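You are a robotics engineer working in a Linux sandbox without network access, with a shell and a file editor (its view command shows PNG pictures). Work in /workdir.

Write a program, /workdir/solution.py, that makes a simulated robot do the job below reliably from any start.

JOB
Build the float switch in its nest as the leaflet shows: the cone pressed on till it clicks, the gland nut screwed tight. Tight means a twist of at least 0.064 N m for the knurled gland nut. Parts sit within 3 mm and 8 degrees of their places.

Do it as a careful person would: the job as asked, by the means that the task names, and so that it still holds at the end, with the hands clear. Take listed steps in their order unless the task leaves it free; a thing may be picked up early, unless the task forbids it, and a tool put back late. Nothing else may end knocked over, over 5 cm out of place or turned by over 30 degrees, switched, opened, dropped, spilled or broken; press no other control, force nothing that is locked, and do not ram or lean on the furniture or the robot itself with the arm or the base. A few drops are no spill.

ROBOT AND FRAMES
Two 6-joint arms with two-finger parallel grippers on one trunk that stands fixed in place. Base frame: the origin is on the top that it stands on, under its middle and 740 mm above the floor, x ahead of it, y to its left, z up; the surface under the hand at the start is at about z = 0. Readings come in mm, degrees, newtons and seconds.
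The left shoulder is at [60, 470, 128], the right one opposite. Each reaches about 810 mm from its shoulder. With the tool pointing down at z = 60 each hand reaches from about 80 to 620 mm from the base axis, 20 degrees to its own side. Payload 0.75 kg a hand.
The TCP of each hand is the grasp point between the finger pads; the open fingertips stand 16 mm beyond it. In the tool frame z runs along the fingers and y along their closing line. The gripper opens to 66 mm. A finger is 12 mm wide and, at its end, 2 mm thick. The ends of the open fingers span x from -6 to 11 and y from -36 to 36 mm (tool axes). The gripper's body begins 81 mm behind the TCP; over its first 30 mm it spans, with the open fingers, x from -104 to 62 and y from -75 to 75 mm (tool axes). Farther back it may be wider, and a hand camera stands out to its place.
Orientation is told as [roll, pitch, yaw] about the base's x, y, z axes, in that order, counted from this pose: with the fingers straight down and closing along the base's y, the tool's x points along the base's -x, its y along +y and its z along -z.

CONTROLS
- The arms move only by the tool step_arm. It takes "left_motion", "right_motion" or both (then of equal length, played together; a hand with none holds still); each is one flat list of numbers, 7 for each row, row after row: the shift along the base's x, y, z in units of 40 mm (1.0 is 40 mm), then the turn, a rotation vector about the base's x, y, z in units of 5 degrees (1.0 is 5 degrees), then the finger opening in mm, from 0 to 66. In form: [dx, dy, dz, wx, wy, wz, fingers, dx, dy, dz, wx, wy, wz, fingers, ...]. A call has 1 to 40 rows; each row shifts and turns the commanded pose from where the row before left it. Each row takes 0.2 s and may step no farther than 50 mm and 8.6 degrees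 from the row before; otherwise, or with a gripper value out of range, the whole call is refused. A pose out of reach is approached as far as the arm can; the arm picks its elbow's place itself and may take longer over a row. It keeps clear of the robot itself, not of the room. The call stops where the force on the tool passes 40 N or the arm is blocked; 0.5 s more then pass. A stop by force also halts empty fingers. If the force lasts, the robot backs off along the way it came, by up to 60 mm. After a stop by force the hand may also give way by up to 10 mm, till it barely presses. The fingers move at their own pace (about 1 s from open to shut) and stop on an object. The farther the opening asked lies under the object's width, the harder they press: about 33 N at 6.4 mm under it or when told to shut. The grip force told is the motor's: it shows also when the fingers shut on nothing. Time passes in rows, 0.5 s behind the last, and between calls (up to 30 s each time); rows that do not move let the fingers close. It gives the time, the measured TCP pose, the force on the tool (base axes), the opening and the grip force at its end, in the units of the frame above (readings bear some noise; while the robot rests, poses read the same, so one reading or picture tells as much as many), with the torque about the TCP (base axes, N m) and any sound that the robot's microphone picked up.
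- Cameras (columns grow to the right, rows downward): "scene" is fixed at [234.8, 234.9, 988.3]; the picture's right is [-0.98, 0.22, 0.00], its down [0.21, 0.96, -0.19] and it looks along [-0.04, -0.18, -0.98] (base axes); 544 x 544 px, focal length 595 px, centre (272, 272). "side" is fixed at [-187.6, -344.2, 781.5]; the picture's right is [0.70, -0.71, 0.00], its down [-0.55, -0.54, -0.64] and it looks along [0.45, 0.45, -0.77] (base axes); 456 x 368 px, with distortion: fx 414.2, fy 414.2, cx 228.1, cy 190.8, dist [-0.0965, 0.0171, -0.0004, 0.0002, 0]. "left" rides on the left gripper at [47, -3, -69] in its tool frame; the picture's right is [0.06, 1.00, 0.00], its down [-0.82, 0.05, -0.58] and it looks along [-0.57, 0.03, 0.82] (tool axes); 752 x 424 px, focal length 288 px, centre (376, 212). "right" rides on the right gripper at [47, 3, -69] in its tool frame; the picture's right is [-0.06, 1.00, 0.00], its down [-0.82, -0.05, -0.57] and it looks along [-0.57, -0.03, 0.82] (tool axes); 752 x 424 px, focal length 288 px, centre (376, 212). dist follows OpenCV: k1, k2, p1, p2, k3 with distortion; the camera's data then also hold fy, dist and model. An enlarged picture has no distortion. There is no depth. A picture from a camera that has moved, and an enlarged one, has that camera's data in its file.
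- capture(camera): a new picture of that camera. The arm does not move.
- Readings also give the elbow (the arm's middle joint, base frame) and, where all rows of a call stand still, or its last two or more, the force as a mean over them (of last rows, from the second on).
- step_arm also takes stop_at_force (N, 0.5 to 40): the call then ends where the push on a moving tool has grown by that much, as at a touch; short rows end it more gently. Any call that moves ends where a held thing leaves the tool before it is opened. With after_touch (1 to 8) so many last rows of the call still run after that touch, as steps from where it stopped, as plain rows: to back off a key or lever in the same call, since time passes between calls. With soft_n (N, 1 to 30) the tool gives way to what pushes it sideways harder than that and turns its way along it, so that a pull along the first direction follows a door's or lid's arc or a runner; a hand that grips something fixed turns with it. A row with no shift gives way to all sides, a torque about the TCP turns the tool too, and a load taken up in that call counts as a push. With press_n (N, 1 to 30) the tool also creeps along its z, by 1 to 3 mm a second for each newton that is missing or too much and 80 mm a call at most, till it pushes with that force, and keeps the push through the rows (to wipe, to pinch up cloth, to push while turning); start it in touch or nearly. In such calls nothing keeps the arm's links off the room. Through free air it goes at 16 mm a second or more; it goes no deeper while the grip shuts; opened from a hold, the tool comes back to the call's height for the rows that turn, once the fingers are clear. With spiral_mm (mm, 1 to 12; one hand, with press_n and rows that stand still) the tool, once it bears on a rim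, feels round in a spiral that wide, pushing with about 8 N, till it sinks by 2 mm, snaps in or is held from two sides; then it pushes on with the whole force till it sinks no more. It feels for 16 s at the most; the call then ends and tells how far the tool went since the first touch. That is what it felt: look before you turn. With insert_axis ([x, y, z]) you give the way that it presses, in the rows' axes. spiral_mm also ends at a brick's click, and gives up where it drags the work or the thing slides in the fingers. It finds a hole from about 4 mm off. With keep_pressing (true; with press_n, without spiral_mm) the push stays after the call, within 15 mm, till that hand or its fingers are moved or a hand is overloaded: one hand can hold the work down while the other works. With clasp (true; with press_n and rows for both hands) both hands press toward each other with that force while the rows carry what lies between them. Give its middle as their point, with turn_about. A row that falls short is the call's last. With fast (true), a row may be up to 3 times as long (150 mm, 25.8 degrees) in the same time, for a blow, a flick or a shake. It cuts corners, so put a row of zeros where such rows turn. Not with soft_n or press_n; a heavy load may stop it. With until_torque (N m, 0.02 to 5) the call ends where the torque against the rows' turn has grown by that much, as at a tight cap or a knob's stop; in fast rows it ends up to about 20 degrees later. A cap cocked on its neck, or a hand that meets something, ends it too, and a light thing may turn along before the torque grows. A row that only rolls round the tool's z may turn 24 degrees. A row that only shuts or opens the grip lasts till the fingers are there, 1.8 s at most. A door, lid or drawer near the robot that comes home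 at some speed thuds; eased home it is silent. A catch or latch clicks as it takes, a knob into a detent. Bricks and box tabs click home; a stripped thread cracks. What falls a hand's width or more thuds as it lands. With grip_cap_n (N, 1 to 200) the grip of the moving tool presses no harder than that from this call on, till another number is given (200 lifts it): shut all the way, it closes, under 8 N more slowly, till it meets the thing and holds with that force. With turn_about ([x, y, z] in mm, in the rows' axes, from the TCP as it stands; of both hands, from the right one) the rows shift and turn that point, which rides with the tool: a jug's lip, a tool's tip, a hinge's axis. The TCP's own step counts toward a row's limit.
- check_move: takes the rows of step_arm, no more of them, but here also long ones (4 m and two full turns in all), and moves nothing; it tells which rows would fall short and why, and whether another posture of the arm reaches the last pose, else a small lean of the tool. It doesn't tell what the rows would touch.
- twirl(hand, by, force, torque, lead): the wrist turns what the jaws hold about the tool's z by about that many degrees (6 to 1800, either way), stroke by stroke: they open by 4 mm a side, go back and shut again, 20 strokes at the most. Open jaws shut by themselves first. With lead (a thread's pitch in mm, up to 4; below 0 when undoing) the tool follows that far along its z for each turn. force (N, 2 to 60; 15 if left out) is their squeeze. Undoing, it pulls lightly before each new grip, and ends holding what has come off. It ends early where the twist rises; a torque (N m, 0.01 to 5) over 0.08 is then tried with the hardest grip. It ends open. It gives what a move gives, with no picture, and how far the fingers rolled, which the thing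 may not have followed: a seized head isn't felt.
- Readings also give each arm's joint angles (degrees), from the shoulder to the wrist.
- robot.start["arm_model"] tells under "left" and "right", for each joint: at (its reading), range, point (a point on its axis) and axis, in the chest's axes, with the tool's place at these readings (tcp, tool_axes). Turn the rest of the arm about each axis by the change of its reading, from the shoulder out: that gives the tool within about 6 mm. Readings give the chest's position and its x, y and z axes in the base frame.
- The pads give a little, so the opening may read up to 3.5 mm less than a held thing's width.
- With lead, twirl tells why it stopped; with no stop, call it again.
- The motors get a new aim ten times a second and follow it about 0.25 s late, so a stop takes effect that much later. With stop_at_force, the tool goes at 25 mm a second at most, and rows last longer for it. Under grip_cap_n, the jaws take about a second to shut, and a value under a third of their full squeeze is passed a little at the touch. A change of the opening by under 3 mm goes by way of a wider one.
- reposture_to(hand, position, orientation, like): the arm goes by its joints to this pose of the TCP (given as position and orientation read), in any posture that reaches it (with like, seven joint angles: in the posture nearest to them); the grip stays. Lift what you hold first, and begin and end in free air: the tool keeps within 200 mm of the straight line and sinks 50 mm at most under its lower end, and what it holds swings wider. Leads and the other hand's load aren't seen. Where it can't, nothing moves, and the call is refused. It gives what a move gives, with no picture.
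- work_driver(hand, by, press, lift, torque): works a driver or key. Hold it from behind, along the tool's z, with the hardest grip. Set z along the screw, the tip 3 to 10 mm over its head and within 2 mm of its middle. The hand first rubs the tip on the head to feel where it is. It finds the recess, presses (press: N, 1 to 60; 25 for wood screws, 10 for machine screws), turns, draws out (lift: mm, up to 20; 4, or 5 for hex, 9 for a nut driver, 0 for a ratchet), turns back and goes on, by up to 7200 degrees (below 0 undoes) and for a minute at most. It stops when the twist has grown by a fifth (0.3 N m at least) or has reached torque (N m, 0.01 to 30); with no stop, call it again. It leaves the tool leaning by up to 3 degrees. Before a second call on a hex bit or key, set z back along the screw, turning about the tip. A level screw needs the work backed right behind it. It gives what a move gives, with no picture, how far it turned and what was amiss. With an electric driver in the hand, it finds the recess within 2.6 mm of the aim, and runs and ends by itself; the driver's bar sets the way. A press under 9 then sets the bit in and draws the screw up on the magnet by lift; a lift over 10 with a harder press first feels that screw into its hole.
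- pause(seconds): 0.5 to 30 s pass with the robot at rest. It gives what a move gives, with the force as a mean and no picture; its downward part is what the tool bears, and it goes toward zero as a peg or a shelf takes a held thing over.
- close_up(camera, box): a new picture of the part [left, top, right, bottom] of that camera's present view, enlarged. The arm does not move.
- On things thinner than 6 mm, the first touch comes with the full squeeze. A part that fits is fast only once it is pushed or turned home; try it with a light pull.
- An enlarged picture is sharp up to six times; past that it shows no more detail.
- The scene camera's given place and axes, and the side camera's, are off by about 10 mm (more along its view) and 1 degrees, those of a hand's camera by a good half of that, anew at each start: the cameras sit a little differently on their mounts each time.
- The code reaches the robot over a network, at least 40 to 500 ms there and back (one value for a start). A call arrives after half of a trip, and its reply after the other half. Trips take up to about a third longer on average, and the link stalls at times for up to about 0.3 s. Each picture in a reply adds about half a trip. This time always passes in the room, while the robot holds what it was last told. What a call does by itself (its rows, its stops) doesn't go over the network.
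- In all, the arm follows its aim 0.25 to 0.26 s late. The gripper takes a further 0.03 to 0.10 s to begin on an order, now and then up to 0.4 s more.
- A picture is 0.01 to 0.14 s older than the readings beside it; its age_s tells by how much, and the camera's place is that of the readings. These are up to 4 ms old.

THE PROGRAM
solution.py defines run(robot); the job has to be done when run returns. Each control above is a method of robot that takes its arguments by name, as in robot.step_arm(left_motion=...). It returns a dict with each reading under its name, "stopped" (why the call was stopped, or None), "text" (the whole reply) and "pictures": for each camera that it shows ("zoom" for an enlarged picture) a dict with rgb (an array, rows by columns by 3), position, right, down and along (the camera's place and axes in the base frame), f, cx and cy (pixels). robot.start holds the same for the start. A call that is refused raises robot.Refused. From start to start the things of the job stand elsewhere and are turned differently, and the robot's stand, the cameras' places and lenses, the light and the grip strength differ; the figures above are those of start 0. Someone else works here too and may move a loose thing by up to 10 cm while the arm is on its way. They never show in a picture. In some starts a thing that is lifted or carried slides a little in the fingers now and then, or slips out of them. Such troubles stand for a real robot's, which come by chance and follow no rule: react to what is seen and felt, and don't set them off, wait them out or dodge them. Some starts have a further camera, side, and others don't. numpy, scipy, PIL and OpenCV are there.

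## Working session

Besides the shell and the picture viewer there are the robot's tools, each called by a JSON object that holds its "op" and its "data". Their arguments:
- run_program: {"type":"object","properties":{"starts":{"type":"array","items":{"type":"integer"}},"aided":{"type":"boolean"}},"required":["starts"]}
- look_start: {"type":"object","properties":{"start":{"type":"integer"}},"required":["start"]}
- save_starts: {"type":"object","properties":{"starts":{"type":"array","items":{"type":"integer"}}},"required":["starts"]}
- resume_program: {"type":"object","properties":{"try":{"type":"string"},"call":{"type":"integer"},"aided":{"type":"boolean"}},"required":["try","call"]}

Start 0 reads:
clock: 0.0
left_position: [346.5, 78.1, 245.3]
left_orientation: [0.6, 0.4, 0.0]
left_force: [-0.7, 0.5, 0.2]
left_moment: [0.02, 0.0, -0.03]
left_finger_gap: 65.9
left_gripper_force: 0.0
left_joint angles: [53.9, 29.8, 0.0, 43.5, 0.0, 107.5, 53.8]
left_elbow: [177.8, 308.0, 358.7]
right_position: [349.9, -228.5, 215.3]
right_orientation: [-0.3, 0.5, 0.0]
right_force: [0.2, 0.2, -0.3]
right_moment: [0.03, 0.0, 0.02]
right_finger_gap: 65.9
right_gripper_force: 0.1
right_joint angles: [39.8, 3.8, 0.0, 87.7, 0.1, 89.0, 39.7]
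right_elbow: [121.0, -419.1, 423.0]
chest position: [-0.1, 0.1, 128.1]
chest axes: [[1.0, 0.0, 0.0], [0.0, 1.0, 0.0], [0.0, 0.0, 1.0]]
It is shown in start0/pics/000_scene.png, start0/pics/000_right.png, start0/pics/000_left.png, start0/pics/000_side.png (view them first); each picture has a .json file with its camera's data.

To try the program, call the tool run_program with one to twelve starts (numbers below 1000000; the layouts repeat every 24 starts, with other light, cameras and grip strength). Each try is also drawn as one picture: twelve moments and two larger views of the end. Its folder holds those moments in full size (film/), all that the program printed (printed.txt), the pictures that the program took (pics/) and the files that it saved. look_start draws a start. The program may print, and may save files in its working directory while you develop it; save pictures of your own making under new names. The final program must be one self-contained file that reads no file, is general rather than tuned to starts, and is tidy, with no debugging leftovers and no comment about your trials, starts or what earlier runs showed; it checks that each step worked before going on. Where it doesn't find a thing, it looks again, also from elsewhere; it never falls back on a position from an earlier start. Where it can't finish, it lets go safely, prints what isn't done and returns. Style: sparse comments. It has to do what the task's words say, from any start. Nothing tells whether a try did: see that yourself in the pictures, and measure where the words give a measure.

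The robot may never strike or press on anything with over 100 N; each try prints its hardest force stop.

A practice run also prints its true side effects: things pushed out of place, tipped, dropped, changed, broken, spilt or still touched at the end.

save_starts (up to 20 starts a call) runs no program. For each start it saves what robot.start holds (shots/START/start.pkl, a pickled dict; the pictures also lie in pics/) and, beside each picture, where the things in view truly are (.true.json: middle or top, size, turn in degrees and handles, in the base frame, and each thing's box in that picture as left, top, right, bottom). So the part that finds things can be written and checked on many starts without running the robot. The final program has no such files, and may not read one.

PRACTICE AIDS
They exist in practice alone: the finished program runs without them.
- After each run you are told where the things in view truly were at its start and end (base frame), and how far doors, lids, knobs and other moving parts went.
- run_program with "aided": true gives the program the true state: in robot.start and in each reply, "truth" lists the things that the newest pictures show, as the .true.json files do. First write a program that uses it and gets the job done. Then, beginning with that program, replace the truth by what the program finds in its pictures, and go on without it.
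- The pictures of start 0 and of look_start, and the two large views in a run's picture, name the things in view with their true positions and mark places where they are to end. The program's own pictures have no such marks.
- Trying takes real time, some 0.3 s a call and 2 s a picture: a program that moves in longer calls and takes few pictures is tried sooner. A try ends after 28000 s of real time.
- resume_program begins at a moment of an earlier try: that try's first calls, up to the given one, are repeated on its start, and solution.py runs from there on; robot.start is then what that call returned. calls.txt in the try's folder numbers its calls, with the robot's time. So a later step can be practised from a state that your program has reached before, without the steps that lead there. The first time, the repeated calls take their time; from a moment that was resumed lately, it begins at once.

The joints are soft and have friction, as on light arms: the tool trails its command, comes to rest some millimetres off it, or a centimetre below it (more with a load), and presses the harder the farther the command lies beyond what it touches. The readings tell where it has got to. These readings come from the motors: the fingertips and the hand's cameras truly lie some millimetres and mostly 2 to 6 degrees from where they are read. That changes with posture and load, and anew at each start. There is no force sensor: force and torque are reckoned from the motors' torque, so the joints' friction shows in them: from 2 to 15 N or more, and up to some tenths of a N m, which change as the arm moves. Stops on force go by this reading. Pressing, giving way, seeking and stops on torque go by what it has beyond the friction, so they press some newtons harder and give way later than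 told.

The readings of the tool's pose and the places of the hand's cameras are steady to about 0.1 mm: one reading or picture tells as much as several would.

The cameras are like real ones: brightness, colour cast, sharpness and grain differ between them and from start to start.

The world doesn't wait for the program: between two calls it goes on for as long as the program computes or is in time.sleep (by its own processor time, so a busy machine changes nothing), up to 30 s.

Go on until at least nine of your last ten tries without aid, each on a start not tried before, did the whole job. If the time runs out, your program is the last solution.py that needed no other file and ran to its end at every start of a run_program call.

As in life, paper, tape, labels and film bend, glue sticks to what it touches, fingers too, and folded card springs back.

```bash
cd /workdir; ls -laR . | head -50; cat start0/pics/*.json; nproc; free -g; python3 -c "import cv2, scipy, numpy; print(cv2.__version__, scipy.__version__, numpy.__version__)"
```

```text
.:
total 16
drwxr-xr-x  4 agent agent 4096 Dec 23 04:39 .
drwxr-xr-x 22 root  root  4096 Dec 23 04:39 ..
drwxr-xr-x  2 agent agent 4096 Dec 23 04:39 pics
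drwxr-xr-x  3 agent agent 4096 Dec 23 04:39 start0

./pics:
total 8
drwxr-xr-x 2 agent agent 4096 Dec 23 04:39 .
drwxr-xr-x 4 agent agent 4096 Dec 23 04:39 ..

./start0:
total 12
drwxr-xr-x 3 agent agent 4096 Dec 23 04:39 .
drwxr-xr-x 4 agent agent 4096 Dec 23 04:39 ..
drwxr-xr-x 2 agent agent 4096 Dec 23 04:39 pics

./start0/pics:
total 1488
drwxr-xr-x 2 agent agent   4096 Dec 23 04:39 .
drwxr-xr-x 3 agent agent   4096 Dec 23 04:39 ..
-rw-r--r-- 1 agent agent    193 Jan  1  1970 000_left.json
-rw-r--r-- 1 agent agent 345986 Jan  1  1970 000_left.png
-rw-r--r-- 1 agent agent    198 Jan  1  1970 000_right.json
-rw-r--r-- 1 agent agent 436537 Jan  1  1970 000_right.png
-rw-r--r-- 1 agent agent    194 Jan  1  1970 000_scene.json
-rw-r--r-- 1 agent agent 473326 Jan  1  1970 000_scene.png
-rw-r--r-- 1 agent agent    276 Jan  1  1970 000_side.json
-rw-r--r-- 1 agent agent 235038 Jan  1  1970 000_side.png
{"position": [299.7, 74.6, 314.0], "right": [-0.0584, 0.9982, 0.012], "down": [0.8201, 0.0412, 0.5707], "along": [0.5692, 0.0431, -0.8211], "f": 288.1, "cx": 376.0, "cy": 212.0, "age_s": 0.118}{"position": [302.7, -225.6, 283.9], "right": [0.0594, 0.9983, -0.0046], "down": [0.8214, -0.0463, 0.5684], "along": [0.5673, -0.0376, -0.8227], "f": 288.1, "cx": 376.0, "cy": 212.0, "age_s": 0.138}{"position": [234.8, 234.9, 988.3], "right": [-0.9761, 0.2175, 0.0], "down": [0.2137, 0.9586, -0.1881], "along": [-0.0409, -0.1836, -0.9822], "f": 595.2, "cx": 272.0, "cy": 272.0, "age_s": 0.12}{"position": [-187.6, -344.2, 781.5], "right": [0.7023, -0.7119, 0.0], "down": [-0.5479, -0.5405, -0.6384], "along": [0.4545, 0.4484, -0.7697], "f": 414.2, "cx": 228.1, "cy": 190.8, "fy": 414.2, "dist": [-0.0965, 0.0171, -0.0004, 0.0002, 0], "model": "radial", "age_s": 0.121}2
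               total        used        free      shared  buff/cache   available
Mem:               3           0           3           0           0           3
Swap:              0           0           0
4.12.0 1.16.1 2.3.5
```

View /workdir/start0/pics/000_scene.png

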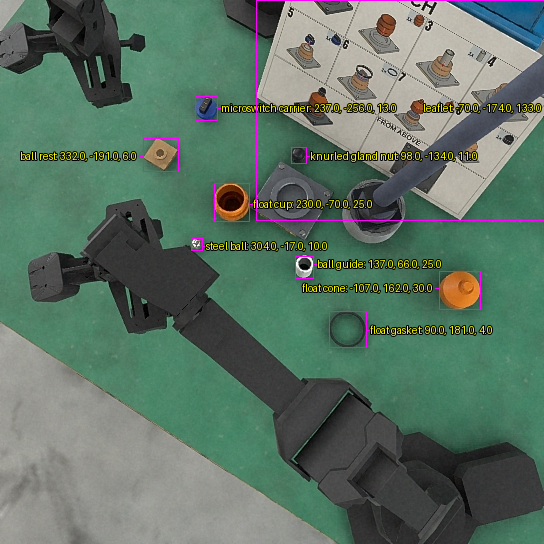

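View /workdir/start0/pics/000_right.png

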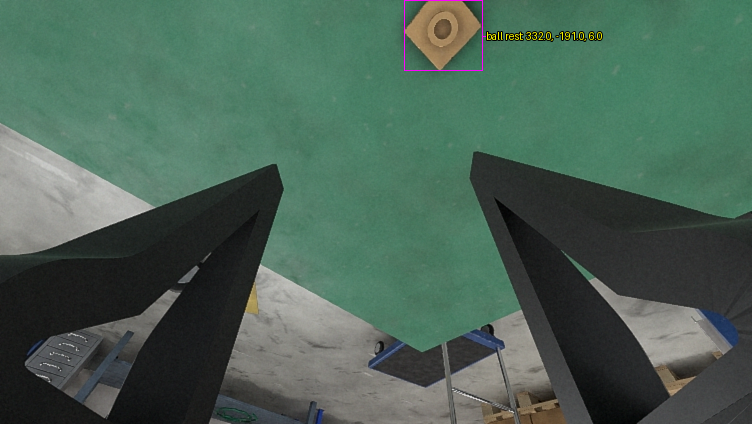

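View /workdir/start0/pics/000_left.png

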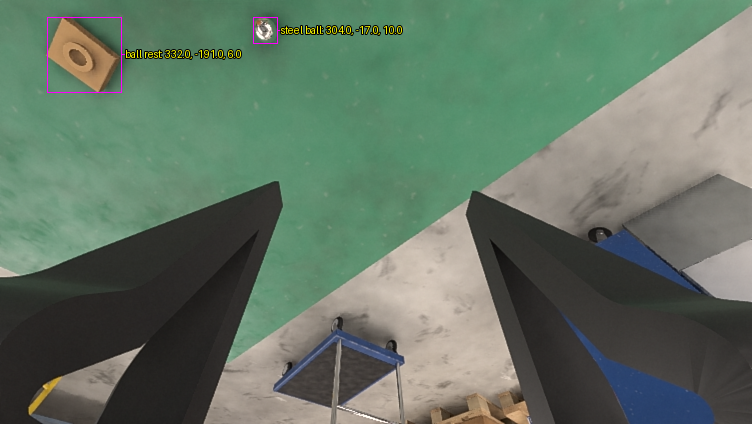

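View /workdir/start0/pics/000_side.png

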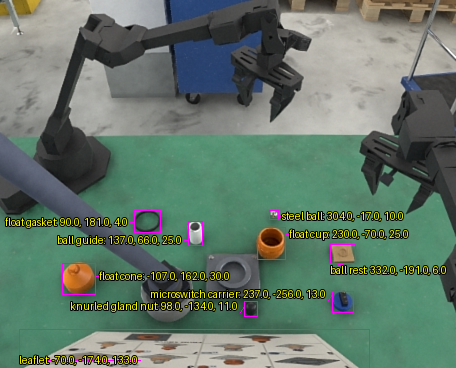

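{"op": "save_starts", "data": {"starts": [0,1,2,3,4,5,6,7,8,9,10,11]}}

```text
shots/0: start.pkl, pics/000_scene.true.json, pics/000_right.true.json, pics/000_left.true.json, pics/000_side.true.json
shots/1: start.pkl, pics/000_scene.true.json, pics/000_right.true.json, pics/000_left.true.json, pics/000_side.true.json
shots/2: start.pkl, pics/000_scene.true.json, pics/000_right.true.json, pics/000_left.true.json, pics/000_side.true.json
shots/3: start.pkl, pics/000_scene.true.json, pics/000_right.true.json, pics/000_left.true.json, pics/000_side.true.json
shots/4: start.pkl, pics/000_scene.true.json, pics/000_right.true.json, pics/000_left.true.json, pics/000_side.true.json
shots/5: start.pkl, pics/000_scene.true.json, pics/000_right.true.json, pics/000_left.true.json, pics/000_side.true.json
shots/6: start.pkl, pics/000_scene.true.json, pics/000_right.true.json, pics/000_left.true.json, pics/000_side.true.json
shots/7: start.pkl, pics/000_scene.true.json, pics/000_right.true.json, pics/000_left.true.json, pics/000_side.true.json
shots/8: start.pkl, pics/000_scene.true.json, pics/000_right.true.json, pics/000_left.true.json, pics/000_side.true.json
shots/9: start.pkl, pics/000_scene.true.json, pics/000_right.true.json, pics/000_left.true.json, pics/000_side.true.json
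shots/10: start.pkl, pics/000_scene.true.json, pics/000_right.true.json, pics/000_left.true.json, pics/000_side.true.json
shots/11: start.pkl, pics/000_scene.true.json, pics/000_right.true.json, pics/000_left.true.json, pics/000_side.true.json
```

{"op": "look_start", "data": {"start": 1}}

```text
clock: 0.0
left_position: [286.1, 209.8, 296.6]
left_orientation: [0.5, 0.3, -0.1]
left_force: [0.2, 0.3, 0.6]
left_moment: [0.01, 0.0, 0.0]
left_finger_gap: 65.9
left_gripper_force: 0.0
left_joint angles: [49.1, -1.0, 0.0, 78.0, -0.1, 103.6, 49.0]
left_elbow: [96.1, 428.9, 429.1]
right_position: [343.2, -88.1, 241.7]
right_orientation: [-0.5, 0.4, 0.0]
right_force: [0.2, -0.8, 0.1]
right_moment: [-0.01, 0.02, 0.01]
right_finger_gap: 65.9
right_gripper_force: 0.0
right_joint angles: [53.4, 26.4, 0.0, 49.9, 0.1, 104.5, 53.4]
right_elbow: [170.9, -320.1, 370.1]
chest position: [0.0, 0.1, 127.9]
chest axes: [[1.0, -0.0004, 0.0], [0.0004, 1.0, 0.0], [0.0, 0.0, 1.0]]
pictures: runs/002_start1/pics/000_scene.png, runs/002_start1/pics/000_right.png, runs/002_start1/pics/000_left.png, runs/002_start1/pics/000_side.png
```

```bash
cd /workdir; cat shots/0/pics/000_scene.true.json; echo; python3 -c "
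import pickle
d=pickle.load(open('shots/0/start.pkl','rb'))
for k,v in d.items():
    if k=='pictures':
        for c,p in v.items(): print(c,{a:(b.shape if a=='rgb' else b) for a,b in p.items()})
    else: print(k,':',v)
"; ls shots/0/pics
```

```text
{"time_s": 0.0, "things": [{"name": "float cup", "centre": [230.0, -70.0, 25.0], "size": [59.0, 59.0, 50.0], "yaw": -125.0, "tilt": 0, "foot_top_z": [0.0, 50.0], "box": [214, 183, 249, 221]}, {"name": "ball guide", "centre": [137.0, 66.0, 25.0], "size": [28.0, 28.0, 50.0], "yaw": 42.0, "tilt": 0, "foot_top_z": [0.0, 50.0], "box": [295, 256, 313, 278]}, {"name": "steel ball", "centre": [304.0, -17.0, 10.0], "size": [20.0, 20.0, 20.0], "yaw": 100.0, "tilt": 0, "foot_top_z": [0.0, 20.0], "box": [191, 238, 202, 250]}, {"name": "microswitch carrier", "centre": [237.0, -256.0, 13.0], "size": [38.0, 38.0, 25.0], "yaw": -131.0, "tilt": 0, "foot_top_z": [0.0, 25.0], "box": [195, 96, 217, 120]}, {"name": "float gasket", "centre": [90.0, 181.0, 4.0], "size": [60.0, 60.0, 8.0], "yaw": -6.0, "tilt": 0, "foot_top_z": [0.0, 8.0], "box": [329, 311, 366, 347]}, {"name": "float cone", "centre": [-107.0, 162.0, 30.0], "size": [60.0, 60.0, 60.0], "yaw": 99.0, "tilt": 0, "foot_top_z": [0.0, 60.0], "box": [439, 271, 480, 309]}, {"name": "knurled gland nut", "centre": [98.0, -134.0, 11.0], "size": [25.0, 25.0, 22.0], "yaw": -139.0, "tilt": 0, "foot_top_z": [0.0, 22.0], "box": [291, 147, 306, 163]}, {"name": "ball rest", "centre": [332.0, -191.0, 6.0], "size": [44.0, 44.0, 12.0], "yaw": 135.0, "tilt": 0, "foot_top_z": [0.0, 12.0], "box": [143, 138, 178, 171]}, {"name": "leaflet", "centre": [-70.0, -174.0, 133.0], "size": [420.0, 193.0, 265.0], "yaw": 134.0, "tilt": 0, "foot_top_z": [0.0, 265.0], "box": [256, 0, 544, 220]}]}
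stopped : None
text : clock: 0.0
left_position: [346.5, 78.1, 245.3]
left_orientation: [0.6, 0.4, 0.0]
left_force: [-0.7, 0.5, 0.2]
left_moment: [0.02, 0.0, -0.03]
left_finger_gap: 65.9
left_gripper_force: 0.0
left_joint angles: [53.9, 29.8, 0.0, 43.5, 0.0, 107.5, 53.8]
left_elbow: [177.8, 308.0, 358.7]
right_position: [349.9, -228.5, 215.3]
right_orientation: [-0.3, 0.5, 0.0]
right_force: [0.2, 0.2, -0.3]
right_moment: [0.03, 0.0, 0.02]
right_finger_gap: 65.9
right_gripper_force: 0.1
right_joint angles: [39.8, 3.8, 0.0, 87.7, 0.1, 89.0, 39.7]
right_elbow: [121.0, -419.1, 423.0]
chest position: [-0.1, 0.1, 128.1]
chest axes: [[1.0, 0.0, 0.0], [0.0, 1.0, 0.0], [0.0, 0.0, 1.0]]
clock : 0.0
left_position : [346.5, 78.1, 245.3]
left_orientation : [0.6, 0.4, 0.0]
left_force : [-0.7, 0.5, 0.2]
left_moment : [0.02, 0.0, -0.03]
left_finger_gap : 65.9
left_gripper_force : 0.0
left_joint angles : [53.9, 29.8, 0.0, 43.5, 0.0, 107.5, 53.8]
left_elbow : [177.8, 308.0, 358.7]
right_position : [349.9, -228.5, 215.3]
right_orientation : [-0.3, 0.5, 0.0]
right_force : [0.2, 0.2, -0.3]
right_moment : [0.03, 0.0, 0.02]
right_finger_gap : 65.9
right_gripper_force : 0.1
right_joint angles : [39.8, 3.8, 0.0, 87.7, 0.1, 89.0, 39.7]
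right_elbow : [121.0, -419.1, 423.0]
chest position : [-0.1, 0.1, 128.1]
chest axes : [[1.0, 0.0, 0.0], [0.0, 1.0, 0.0], [0.0, 0.0, 1.0]]
scene {'position': array([234.8, 234.9, 988.3]), 'right': array([-0.9761,  0.2175,  0.    ]), 'down': array([ 0.2137,  0.9586, -0.1881]), 'along': array([-0.0409, -0.1836, -0.9822]), 'f': 595.2, 'cx': 272.0, 'cy': 272.0, 'age_s': 0.12, 'rgb': (544, 544, 3)}
right {'position': array([ 302.7, -225.6,  283.9]), 'right': array([ 0.0594,  0.9983, -0.0046]), 'down': array([ 0.8214, -0.0463,  0.5684]), 'along': array([ 0.5673, -0.0376, -0.8227]), 'f': 288.1, 'cx': 376.0, 'cy': 212.0, 'age_s': 0.138, 'rgb': (424, 752, 3)}
left {'position': array([299.7,  74.6, 314. ]), 'right': array([-0.0584,  0.9982,  0.012 ]), 'down': array([0.8201, 0.0412, 0.5707]), 'along': array([ 0.5692,  0.0431, -0.8211]), 'f': 288.1, 'cx': 376.0, 'cy': 212.0, 'age_s': 0.118, 'rgb': (424, 752, 3)}
side {'position': array([-187.6, -344.2,  781.5]), 'right': array([ 0.7023, -0.7119,  0.    ]), 'down': array([-0.5479, -0.5405, -0.6384]), 'along': array([ 0.4545,  0.4484, -0.7697]), 'f': 414.2, 'cx': 228.1, 'cy': 190.8, 'fy': 414.2, 'dist': array([-0.0965,  0.0171, -0.0004,  0.0002,  0.    ]), 'model': 'radial', 'age_s': 0.121, 'rgb': (368, 456, 3)}
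arm_model : {'left': {'at': [53.88, 29.77, 0.0, 43.51, -0.03, 107.46, 53.78], 'range': [[-175.0, 175.0], [-104.0, 70.0], [0.0, 0.0], [2.0, 178.0], [-175.0, 175.0], [-105.0, 126.0], [-175.0, 175.0]], 'point': [[60.0, 470.0, -48.0], [60.0, 470.0, 0.0], [60.0, 470.0, 0.0], [178.3, 307.9, 230.9], [291.2, 153.2, 288.4], [347.6, 75.8, 317.2], [346.9, 77.0, 212.4]], 'axis': [[0.0, 0.0, -1.0], [0.8078, 0.5895, 0.0], [0.0, 0.0, 0.0], [0.8078, 0.5895, 0.0], [-0.5646, 0.7736, -0.2877], [0.8077, 0.5896, 0.0006], [0.0072, -0.0108, 0.9999]], 'slides': [False, False, False, False, False, False, False], 'tcp': [346.3, 78.0, 117.4], 'tool_axes': [[-1.0, 0.0008, 0.0064], [0.0008, 0.9999, 0.0108], [-0.0064, 0.0108, -0.9999]]}, 'right': {'at': [39.77, 3.84, 0.0, 87.74, 0.14, 89.03, 39.67], 'range': [[-175.0, 175.0], [-104.0, 70.0], [0.0, 0.0], [2.0, 178.0], [-175.0, 175.0], [-105.0, 126.0], [-175.0, 175.0]], 'point': [[60.0, -470.0, -48.0], [60.0, -470.0, 0.0], [60.0, -470.0, 0.0], [121.1, -419.1, 295.4], [274.8, -291.2, 289.8], [351.6, -227.3, 287.1], [350.6, -227.8, 182.3]], 'axis': [[0.0, 0.0, 1.0], [-0.6397, 0.7686, 0.0], [0.0, 0.0, 0.0], [-0.6397, 0.7686, 0.0], [0.7683, 0.6394, -0.0276], [-0.6396, 0.7687, 0.0024], [-0.0097, -0.0049, -0.9999]], 'slides': [False, False, False, False, False, False, False], 'tcp': [349.8, -228.3, 87.3], 'tool_axes': [[-1.0, -0.0009, 0.0089], [-0.0009, 1.0, -0.0049], [-0.0089, -0.0049, -0.9999]]}}
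000_left.json
000_left.png
000_left.true.json
000_right.json
000_right.png
000_right.true.json
000_scene.json
000_scene.png
000_scene.true.json
000_side.json
000_side.png
000_side.true.json
```

```bash
cd /workdir; python3 -c "
import cv2,numpy as np
ims=[cv2.imread(f'shots/{i}/pics/000_scene.png') for i in range(12)]
print([i.shape for i in ims])
ims=[cv2.resize(i,(544,544)) for i in ims]
for k in range(2):
  cv2.imwrite(f'pics/m{k}.png',np.vstack([np.hstack(ims[6*k+3*r:6*k+3*r+3]) for r in range(2)]))
"
```

```text
[(544, 544, 3), (544, 544, 3), (544, 544, 3), (544, 544, 3), (544, 544, 3), (544, 544, 3), (544, 544, 3), (544, 544, 3), (544, 544, 3), (544, 544, 3), (544, 544, 3), (544, 544, 3)]
```

View /workdir/pics/m0.png

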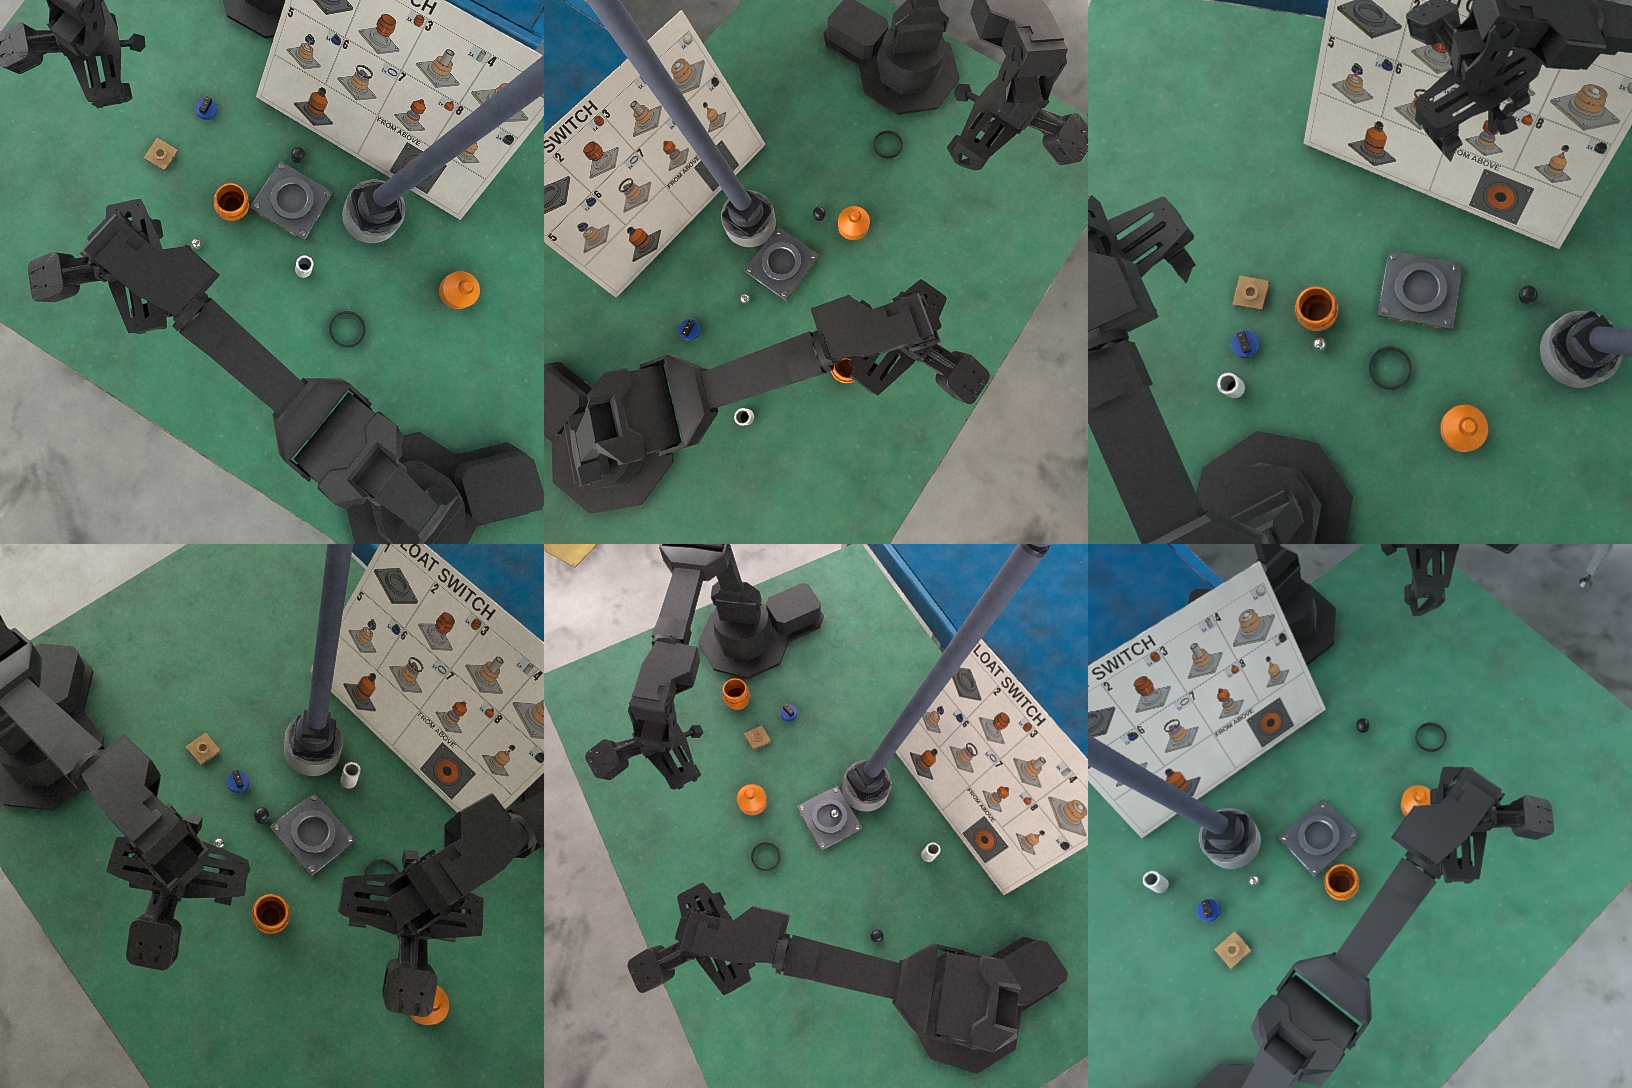

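View /workdir/pics/m1.png

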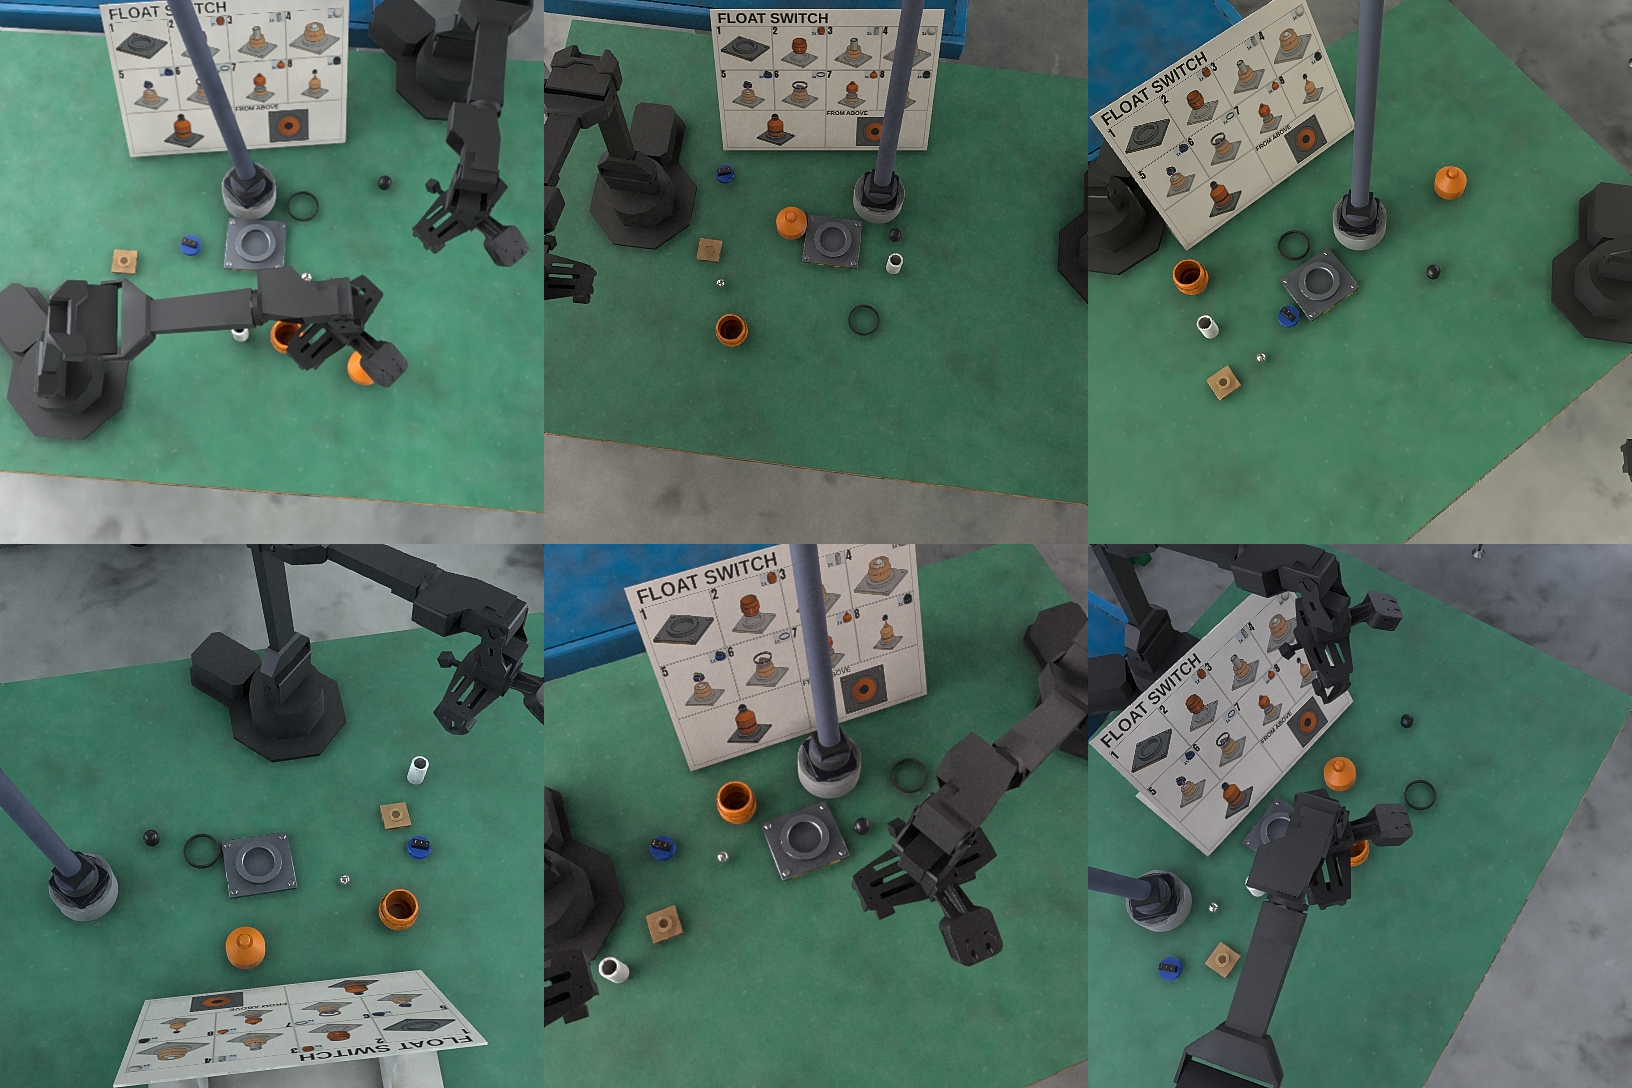

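```bash
cd /workdir; cat > solution.py <<'E'
def run(robot):
    for box in ([165,5,285,80],[275,5,400,80],[165,65,285,152],[275,65,400,152],[255,205,325,275],[150,140,220,210],[130,220,200,300],[215,190,285,260],[320,215,380,285],[150,295,220,365],[285,285,355,355]):
        r=robot.close_up(camera='scene',box=box)
        print(r['text'], {k:(v.shape if k=='rgb' else v) for k,v in r['pictures']['zoom'].items()})
E
```

```text
(no output)
```

{"op": "run_program", "data": {"starts": [7]}}

```text
start 7: the program ran to its end; ended at 1 s after 11 calls; force stops 0; side effects: none; picture: runs/003_start7/film.png
truly, at the start (base frame, mm): float cup middle [308.0, -248.0, 25.0], turned -166.0 degrees; ball guide middle [137.0, 45.0, 25.0], turned -167.0 degrees; steel ball middle [215.0, -286.0, 10.0], turned -104.0 degrees; microswitch carrier middle [-16.0, -316.0, 13.0], turned 111.0 degrees; float gasket middle [251.0, -1.0, 4.0], turned -81.0 degrees; float cone middle [75.0, -166.0, 30.0], turned -118.0 degrees; knurled gland nut middle [71.0, 42.0, 11.0], turned 81.0 degrees; ball rest middle [150.0, -320.0, 6.0], turned 90.0 degrees
truly, at the end (base frame, mm): float cup middle [308.0, -248.0, 25.0], turned -166.0 degrees; ball guide middle [137.0, 45.0, 25.0], turned -167.0 degrees; steel ball middle [215.0, -286.0, 10.0], turned -104.0 degrees; microswitch carrier middle [-16.0, -316.0, 13.0], turned 111.0 degrees; float gasket middle [251.0, -1.0, 4.0], turned -81.0 degrees; float cone middle [75.0, -166.0, 30.0], turned -118.0 degrees; knurled gland nut middle [71.0, 42.0, 11.0], turned 81.0 degrees; ball rest middle [150.0, -320.0, 6.0], turned 90.0 degrees
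87.8, 'cx': 485.1, 'cy': 1013.2, 'age_s': 0.081, 'rgb': (544, 544, 3)}
4.35 times; it has an f, cx and cy of its own {'position': array([ 587. ,  -66.1, 1418.3]), 'right': array([-0.1309,  0.9914,  0.    ]), 'down': array([ 0.9526,  0.1258, -0.2771]), 'along': array([-0.2747, -0.0363, -0.9608]), 'f': 3252.3, 'cx': -13.1, 'cy': 983.6, 'age_s': 0.101, 'rgb': (544, 544, 3)}
7.77 times; it has an f, cx and cy of its own {'position': array([ 587. ,  -66.1, 1418.3]), 'right': array([-0.1309,  0.9914,  0.    ]), 'down': array([ 0.9526,  0.1258, -0.2771]), 'along': array([-0.2747, -0.0363, -0.9608]), 'f': 5807.7, 'cx': 132.1, 'cy': 520.7, 'age_s': 0.087, 'rgb': (544, 544, 3)}
7.77 times; it has an f, cx and cy of its own {'position': array([ 587. ,  -66.1, 1418.3]), 'right': array([-0.1309,  0.9914,  0.    ]), 'down': array([ 0.9526,  0.1258, -0.2771]), 'along': array([-0.2747, -0.0363, -0.9608]), 'f': 5807.7, 'cx': 948.1, 'cy': 1025.8, 'age_s': 0.073, 'rgb': (544, 544, 3)}
6.80 times; it has an f, cx and cy of its own {'position': array([ 587. ,  -66.1, 1418.3]), 'right': array([-0.1309,  0.9914,  0.    ]), 'down': array([ 0.9526,  0.1258, -0.2771]), 'along': array([-0.2747, -0.0363, -0.9608]), 'f': 5081.7, 'cx': 999.6, 'cy': 353.6, 'age_s': 0.083, 'rgb': (544, 544, 3)}
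7.77 times; it has an f, cx and cy of its own {'position': array([ 587. ,  -66.1, 1418.3]), 'right': array([-0.1309,  0.9914,  0.    ]), 'down': array([ 0.9526,  0.1258, -0.2771]), 'along': array([-0.2747, -0.0363, -0.9608]), 'f': 5807.7, 'cx': 443.0, 'cy': 637.3, 'age_s': 0.102, 'rgb': (544, 544, 3)}
7.77 times; it has an f, cx and cy of its own {'position': array([ 587. ,  -66.1, 1418.3]), 'right': array([-0.1309,  0.9914,  0.    ]), 'down': array([ 0.9526,  0.1258, -0.2771]), 'along': array([-0.2747, -0.0363, -0.9608]), 'f': 5807.7, 'cx': -334.2, 'cy': 443.0, 'age_s': 0.079, 'rgb': (544, 544, 3)}
7.77 times; it has an f, cx and cy of its own {'position': array([ 587. ,  -66.1, 1418.3]), 'right': array([-0.1309,  0.9914,  0.    ]), 'down': array([ 0.9526,  0.1258, -0.2771]), 'along': array([-0.2747, -0.0363, -0.9608]), 'f': 5807.7, 'cx': 948.1, 'cy': -178.7, 'age_s': 0.098, 'rgb': (544, 544, 3)}
7.77 times; it has an f, cx and cy of its own {'position': array([ 587. ,  -66.1, 1418.3]), 'right': array([-0.1309,  0.9914,  0.    ]), 'down': array([ 0.9526,  0.1258, -0.2771]), 'along': array([-0.2747, -0.0363, -0.9608]), 'f': 5807.7, 'cx': -101.0, 'cy': -101.0, 'age_s': 0.084, 'rgb': (544, 544, 3)}
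```

{"op": "save_starts", "data": {"starts": [12,13,14,15,16,17,18,19,20,21,22,23]}}

```text
shots/12: start.pkl, pics/000_scene.true.json, pics/000_right.true.json, pics/000_left.true.json, pics/000_side.true.json
shots/13: start.pkl, pics/000_scene.true.json, pics/000_right.true.json, pics/000_left.true.json, pics/000_side.true.json
shots/14: start.pkl, pics/000_scene.true.json, pics/000_right.true.json, pics/000_left.true.json, pics/000_side.true.json
shots/15: start.pkl, pics/000_scene.true.json, pics/000_right.true.json, pics/000_left.true.json, pics/000_side.true.json
shots/16: start.pkl, pics/000_scene.true.json, pics/000_right.true.json, pics/000_left.true.json, pics/000_side.true.json
shots/17: start.pkl, pics/000_scene.true.json, pics/000_right.true.json, pics/000_left.true.json, pics/000_side.true.json
shots/18: start.pkl, pics/000_scene.true.json, pics/000_right.true.json, pics/000_left.true.json, pics/000_side.true.json
shots/19: start.pkl, pics/000_scene.true.json, pics/000_right.true.json, pics/000_left.true.json, pics/000_side.true.json
shots/20: start.pkl, pics/000_scene.true.json, pics/000_right.true.json, pics/000_left.true.json, pics/000_side.true.json
shots/21: start.pkl, pics/000_scene.true.json, pics/000_right.true.json, pics/000_left.true.json, pics/000_side.true.json
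shots/22: start.pkl, pics/000_scene.true.json, pics/000_right.true.json, pics/000_left.true.json, pics/000_side.true.json
shots/23: start.pkl, pics/000_scene.true.json, pics/000_right.true.json, pics/000_left.true.json, pics/000_side.true.json
```

```bash
cd /workdir; ls runs/003_start7 runs/003_start7/pics; python3 -c "
import cv2,numpy as np,glob
fs=sorted(glob.glob('runs/003_start7/pics/*zoom*.png'))
print(fs)
ims=[cv2.imread(f) for f in fs]
print([i.shape for i in ims])
cv2.imwrite('pics/leaf.png',cv2.resize(np.vstack([np.hstack(ims[0:2]),np.hstack(ims[2:4])]),None,fx=1.5,fy=1.5,interpolation=cv2.INTER_CUBIC))
ims.append(ims[0]*0)
cv2.imwrite('pics/parts.png',np.vstack([np.hstack(ims[4:8]),np.hstack(ims[8:12])]))
"
python3 - <<'E'
import json,pickle,numpy as np
for i in range(24):
    d=pickle.load(open(f'/workdir/shots/{i}/start.pkl','rb'))
    T={}
    for c in d['pictures']:
        for t in json.load(open(f'/workdir/shots/{i}/pics/000_{c}.true.json'))['things']: T[t['name']]=t
    print(i,'L',d['arm_model']['left']['point'][1],'R',d['arm_model']['right']['point'][1],'chest',d['chest position'],list(d['pictures']), 'cam',d['pictures']['scene']['position'],d['pictures']['scene']['f'])
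    print('   ',' '.join(f"{k.split()[-1]}:{int(v['centre'][0])},{int(v['centre'][1])},{int(v['centre'][2])}" for k,v in T.items()), T.get('leaflet',{}).get('yaw'))
E
```

```text
runs/003_start7:
calls.txt
film
film.png
pics
printed.txt
solution.py

runs/003_start7/pics:
000_left.json
000_left.png
000_right.json
000_right.png
000_scene.json
000_scene.png
000_side.json
000_side.png
001_zoom.json
001_zoom.png
002_zoom.json
002_zoom.png
003_zoom.json
003_zoom.png
004_zoom.json
004_zoom.png
005_zoom.json
005_zoom.png
006_zoom.json
006_zoom.png
007_zoom.json
007_zoom.png
008_zoom.json
008_zoom.png
009_zoom.json
009_zoom.png
010_zoom.json
010_zoom.png
011_zoom.json
011_zoom.png
['runs/003_start7/pics/001_zoom.png', 'runs/003_start7/pics/002_zoom.png', 'runs/003_start7/pics/003_zoom.png', 'runs/003_start7/pics/004_zoom.png', 'runs/003_start7/pics/005_zoom.png', 'runs/003_start7/pics/006_zoom.png', 'runs/003_start7/pics/007_zoom.png', 'runs/003_start7/pics/008_zoom.png', 'runs/003_start7/pics/009_zoom.png', 'runs/003_start7/pics/010_zoom.png', 'runs/003_start7/pics/011_zoom.png']
[(544, 544, 3), (544, 544, 3), (544, 544, 3), (544, 544, 3), (544, 544, 3), (544, 544, 3), (544, 544, 3), (544, 544, 3), (544, 544, 3), (544, 544, 3), (544, 544, 3)]
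0 L [60.0, 470.0, 0.0] R [60.0, -470.0, 0.0] chest [-0.1, 0.1, 128.1] ['scene', 'right', 'left', 'side'] cam [234.8 234.9 988.3] 595.2
    cup:230,-70,25 guide:137,66,25 ball:304,-17,10 carrier:237,-256,13 gasket:90,181,4 cone:-107,162,30 nut:98,-134,11 rest:332,-191,6 leaflet:-70,-174,133 134.0
1 L [60.0, 470.0, 0.0] R [60.0, -470.0, 0.0] chest [0.0, 0.1, 127.9] ['scene', 'right', 'left', 'side'] cam [ 332.9 -235.1  994.8] 539.4
    cup:312,-120,25 guide:218,-295,25 ball:87,-127,10 carrier:39,-233,13 gasket:124,298,4 cone:166,113,30 nut:100,93,11 rest:150,-270,6 None
2 L [60.0, 470.0, 0.0] R [60.0, -470.0, 0.0] chest [-0.1, 0.1, 127.9] ['scene', 'right', 'left', 'side'] cam [ 28.6 333.  917.8] 648.2
    cup:253,269,25 guide:229,423,25 ball:212,292,10 carrier:272,378,13 gasket:130,229,4 cone:6,195,30 nut:103,5,11 leaflet:362,-52,133 rest:332,332,6 -149.0
3 L [60.0, 470.0, 0.0] R [60.0, -470.0, 0.0] chest [0.0, 0.0, 127.8] ['scene', 'right', 'left', 'side'] cam [ 494.4  -23.5 1009. ] 627.5
    cup:302,-41,25 guide:52,68,25 ball:192,-138,10 carrier:77,-122,13 gasket:218,134,4 cone:411,210,30 nut:134,-75,11 rest:21,-191,6 None
4 L [60.0, 470.0, 0.0] R [60.0, -470.0, 0.0] chest [0.1, -0.2, 128.0] ['scene', 'right', 'left', 'side'] cam [ 295.1  290.3 1005.7] 508.3
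    cup:147,-329,25 guide:-40,188,25 ball:89,22,18 carrier:60,-242,13 gasket:256,31,4 cone:226,-90,30 nut:137,278,11 rest:150,-220,6 None
5 L [60.0, 470.0, 0.0] R [60.0, -470.0, 0.0] chest [-0.1, 0.1, 127.9] ['scene', 'right', 'left', 'side'] cam [ 226.8 -281.2  969.2] 564.3
    cup:201,-73,25 guide:-119,-83,25 ball:47,-72,10 carrier:-28,-125,13 gasket:359,223,4 cone:333,82,30 nut:227,241,11 rest:21,-191,6 leaflet:-68,210,133 41.0
6 L [60.0, 470.0, 0.0] R [60.0, -470.0, 0.0] chest [-0.1, 0.0, 128.0] ['scene', 'right', 'left', 'side'] cam [ 482.5 -334.3 1306. ] 747.3
    cup:258,-129,25 guide:196,-186,25 ball:195,-28,10 carrier:6,-149,13 gasket:84,62,4 cone:387,-60,30 nut:151,211,11 None
7 L [60.0, 470.0, 0.0] R [60.0, -470.0, 0.0] chest [-0.1, -0.1, 127.9] ['scene', 'right', 'left', 'side'] cam [ 587.   -66.1 1418.3] 747.3
    cup:308,-248,25 guide:137,45,25 ball:215,-286,10 carrier:-16,-316,13 gasket:251,-1,4 cone:75,-166,30 nut:71,42,11 rest:150,-320,6 None
8 L [60.0, 470.0, 0.0] R [60.0, -470.0, 0.0] chest [-0.0, -0.1, 127.8] ['scene', 'right', 'left', 'side'] cam [ 516.8   72.  1083.4] 645.2
    cup:156,-287,25 guide:243,-235,25 ball:281,-134,10 carrier:198,-101,13 gasket:58,-117,4 cone:-112,163,30 nut:76,149,11 rest:332,-191,6 None
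9 L [60.0, 470.0, 0.0] R [60.0, -470.0, 0.0] chest [0.2, -0.1, 128.0] ['scene', 'right', 'left', 'side'] cam [ 494.6 -152.7 1135.2] 747.3
    cup:425,256,25 guide:321,489,25 ball:327,255,10 carrier:395,376,13 gasket:107,163,4 cone:265,72,30 nut:26,132,11 rest:332,403,6 None
10 L [60.0, 470.0, 0.0] R [60.0, -470.0, 0.0] chest [0.1, 0.0, 128.0] ['scene', 'right', 'left', 'side'] cam [ 430.1 -195.4  941. ] 648.2
    cup:12,-160,25 guide:194,-401,25 ball:84,-207,10 carrier:34,-289,13 gasket:57,117,4 cone:153,113,30 nut:112,11,11 rest:150,-320,6 None
11 L [60.0, 470.0, 0.0] R [60.0, -470.0, 0.0] chest [0.1, -0.1, 127.8] ['scene', 'right', 'left', 'side'] cam [ 299.7 -288.  1004.6] 578.4
    cup:348,21,25 guide:169,-9,25 ball:88,-29,10 carrier:2,-116,13 gasket:496,106,4 cone:355,176,30 nut:509,265,11 leaflet:191,276,133 rest:92,-120,6 39.0
12 L [60.0, 470.0, 0.0] R [60.0, -470.0, 0.0] chest [0.0, 0.1, 128.0] ['scene', 'right', 'left', 'side'] cam [ 373.2 -322.7  944.8] 524.3
    cup:53,-165,25 guide:63,57,25 ball:160,-239,10 carrier:-21,-325,13 gasket:173,99,4 cone:-10,151,30 nut:208,-110,11 rest:150,-320,6 None
13 L [60.0, 470.0, 0.0] R [60.0, -470.0, 0.0] chest [-0.1, 0.1, 127.9] ['scene', 'right', 'left', 'side'] cam [ 452.7 -360.3 1258.9] 744.7
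    cup:228,56,25 guide:94,92,25 ball:70,-183,10 carrier:85,-120,13 gasket:326,75,4 cone:266,302,30 nut:123,143,11 rest:150,-220,6 None
14 L [60.0, 470.0, 0.0] R [60.0, -470.0, 0.0] chest [0.0, -0.0, 128.0] ['scene', 'right', 'left', 'side'] cam [-57.5 292.4 942.8] 597.0
    cup:285,260,25 guide:179,295,25 ball:232,315,10 carrier:432,295,13 gasket:231,66,4 cone:129,-77,30 nut:50,114,11 leaflet:419,-11,133 rest:332,403,6 -136.0
15 L [60.0, 470.0, 0.0] R [60.0, -470.0, 0.0] chest [-0.0, 0.1, 128.0] ['scene', 'right', 'left', 'side'] cam [ 4.228e+02 -7.000e-01  9.858e+02] 496.6
    cup:85,-72,25 guide:-29,-82,25 ball:133,-219,10 carrier:233,54,13 gasket:362,219,4 cone:227,221,30 nut:178,112,11 rest:21,-191,6 leaflet:-72,202,133 49.0
16 L [60.0, 470.0, 0.0] R [60.0, -470.0, 0.0] chest [0.2, 0.1, 128.1] ['scene', 'right', 'left', 'side'] cam [ 343.3 -219.7 1090.8] 742.4
    cup:155,-76,25 guide:-36,-226,25 ball:40,-91,10 carrier:183,-301,13 gasket:74,219,4 cone:135,309,30 nut:20,141,11 rest:150,-220,6 None
17 L [60.0, 470.0, 0.0] R [60.0, -470.0, 0.0] chest [0.1, 0.0, 127.9] ['scene', 'right', 'left', 'side'] cam [398.3 -32.8 975.2] 570.9
    cup:69,-173,25 guide:-72,-262,25 ball:170,-220,10 carrier:53,-293,13 gasket:198,250,4 cone:15,198,30 nut:172,143,11 rest:150,-320,6 None
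18 L [60.0, 470.0, 0.0] R [60.0, -470.0, 0.0] chest [-0.1, -0.1, 127.9] ['scene', 'right', 'left', 'side'] cam [ 481.7  -65.2 1385.4] 704.5
    cup:244,-20,25 guide:96,-155,25 ball:334,-233,10 carrier:175,-114,13 gasket:92,92,4 cone:66,285,30 nut:235,177,11 None
19 L [60.0, 470.0, 0.0] R [60.0, -470.0, 0.0] chest [-0.1, -0.1, 127.9] ['scene', 'right', 'left', 'side'] cam [ 273.4  222.6 1157.5] 747.3
    cup:153,262,25 guide:377,226,25 ball:259,285,10 carrier:195,408,13 gasket:74,185,4 cone:-24,121,30 nut:53,84,11 rest:332,403,6 None
20 L [60.0, 470.0, 0.1] R [60.0, -470.0, -0.1] chest [0.0, 0.2, 127.9] ['scene', 'right', 'left', 'side'] cam [ -41.4  246.4 1028.3] 483.5
    cup:400,392,25 guide:208,226,25 ball:384,135,10 carrier:380,200,13 gasket:58,108,4 cone:-107,-45,30 nut:126,34,11 leaflet:293,-134,133 rest:332,332,6 -143.0
21 L [60.0, 470.0, 0.0] R [60.0, -470.0, 0.0] chest [-0.0, -0.0, 128.0] ['scene', 'right', 'left', 'side'] cam [ 146.9  182.6 1070.4] 451.7
    cup:91,-166,25 guide:-34,-211,25 ball:22,-219,10 carrier:233,-183,13 gasket:215,35,4 cone:20,190,30 nut:155,125,11 rest:150,-270,6 None
22 L [60.0, 470.0, 0.0] R [60.0, -470.0, 0.0] chest [0.0, 0.0, 127.9] ['scene', 'right', 'left', 'side'] cam [ 339.7 -351.7  993.1] 638.7
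    cup:6,-110,25 guide:-67,-146,25 ball:14,-201,10 carrier:-174,-160,13 gasket:318,-38,4 cone:419,65,30 nut:172,222,11 None
23 L [60.0, 470.0, 0.0] R [60.0, -470.0, 0.0] chest [0.0, 0.0, 128.0] ['scene', 'right', 'left', 'side'] cam [310.9 -76.  953. ] 580.9
    cup:110,-56,25 guide:161,285,25 ball:192,-115,10 carrier:281,21,13 gasket:118,161,4 cone:264,357,30 nut:218,149,11 rest:200,-170,6 None
```

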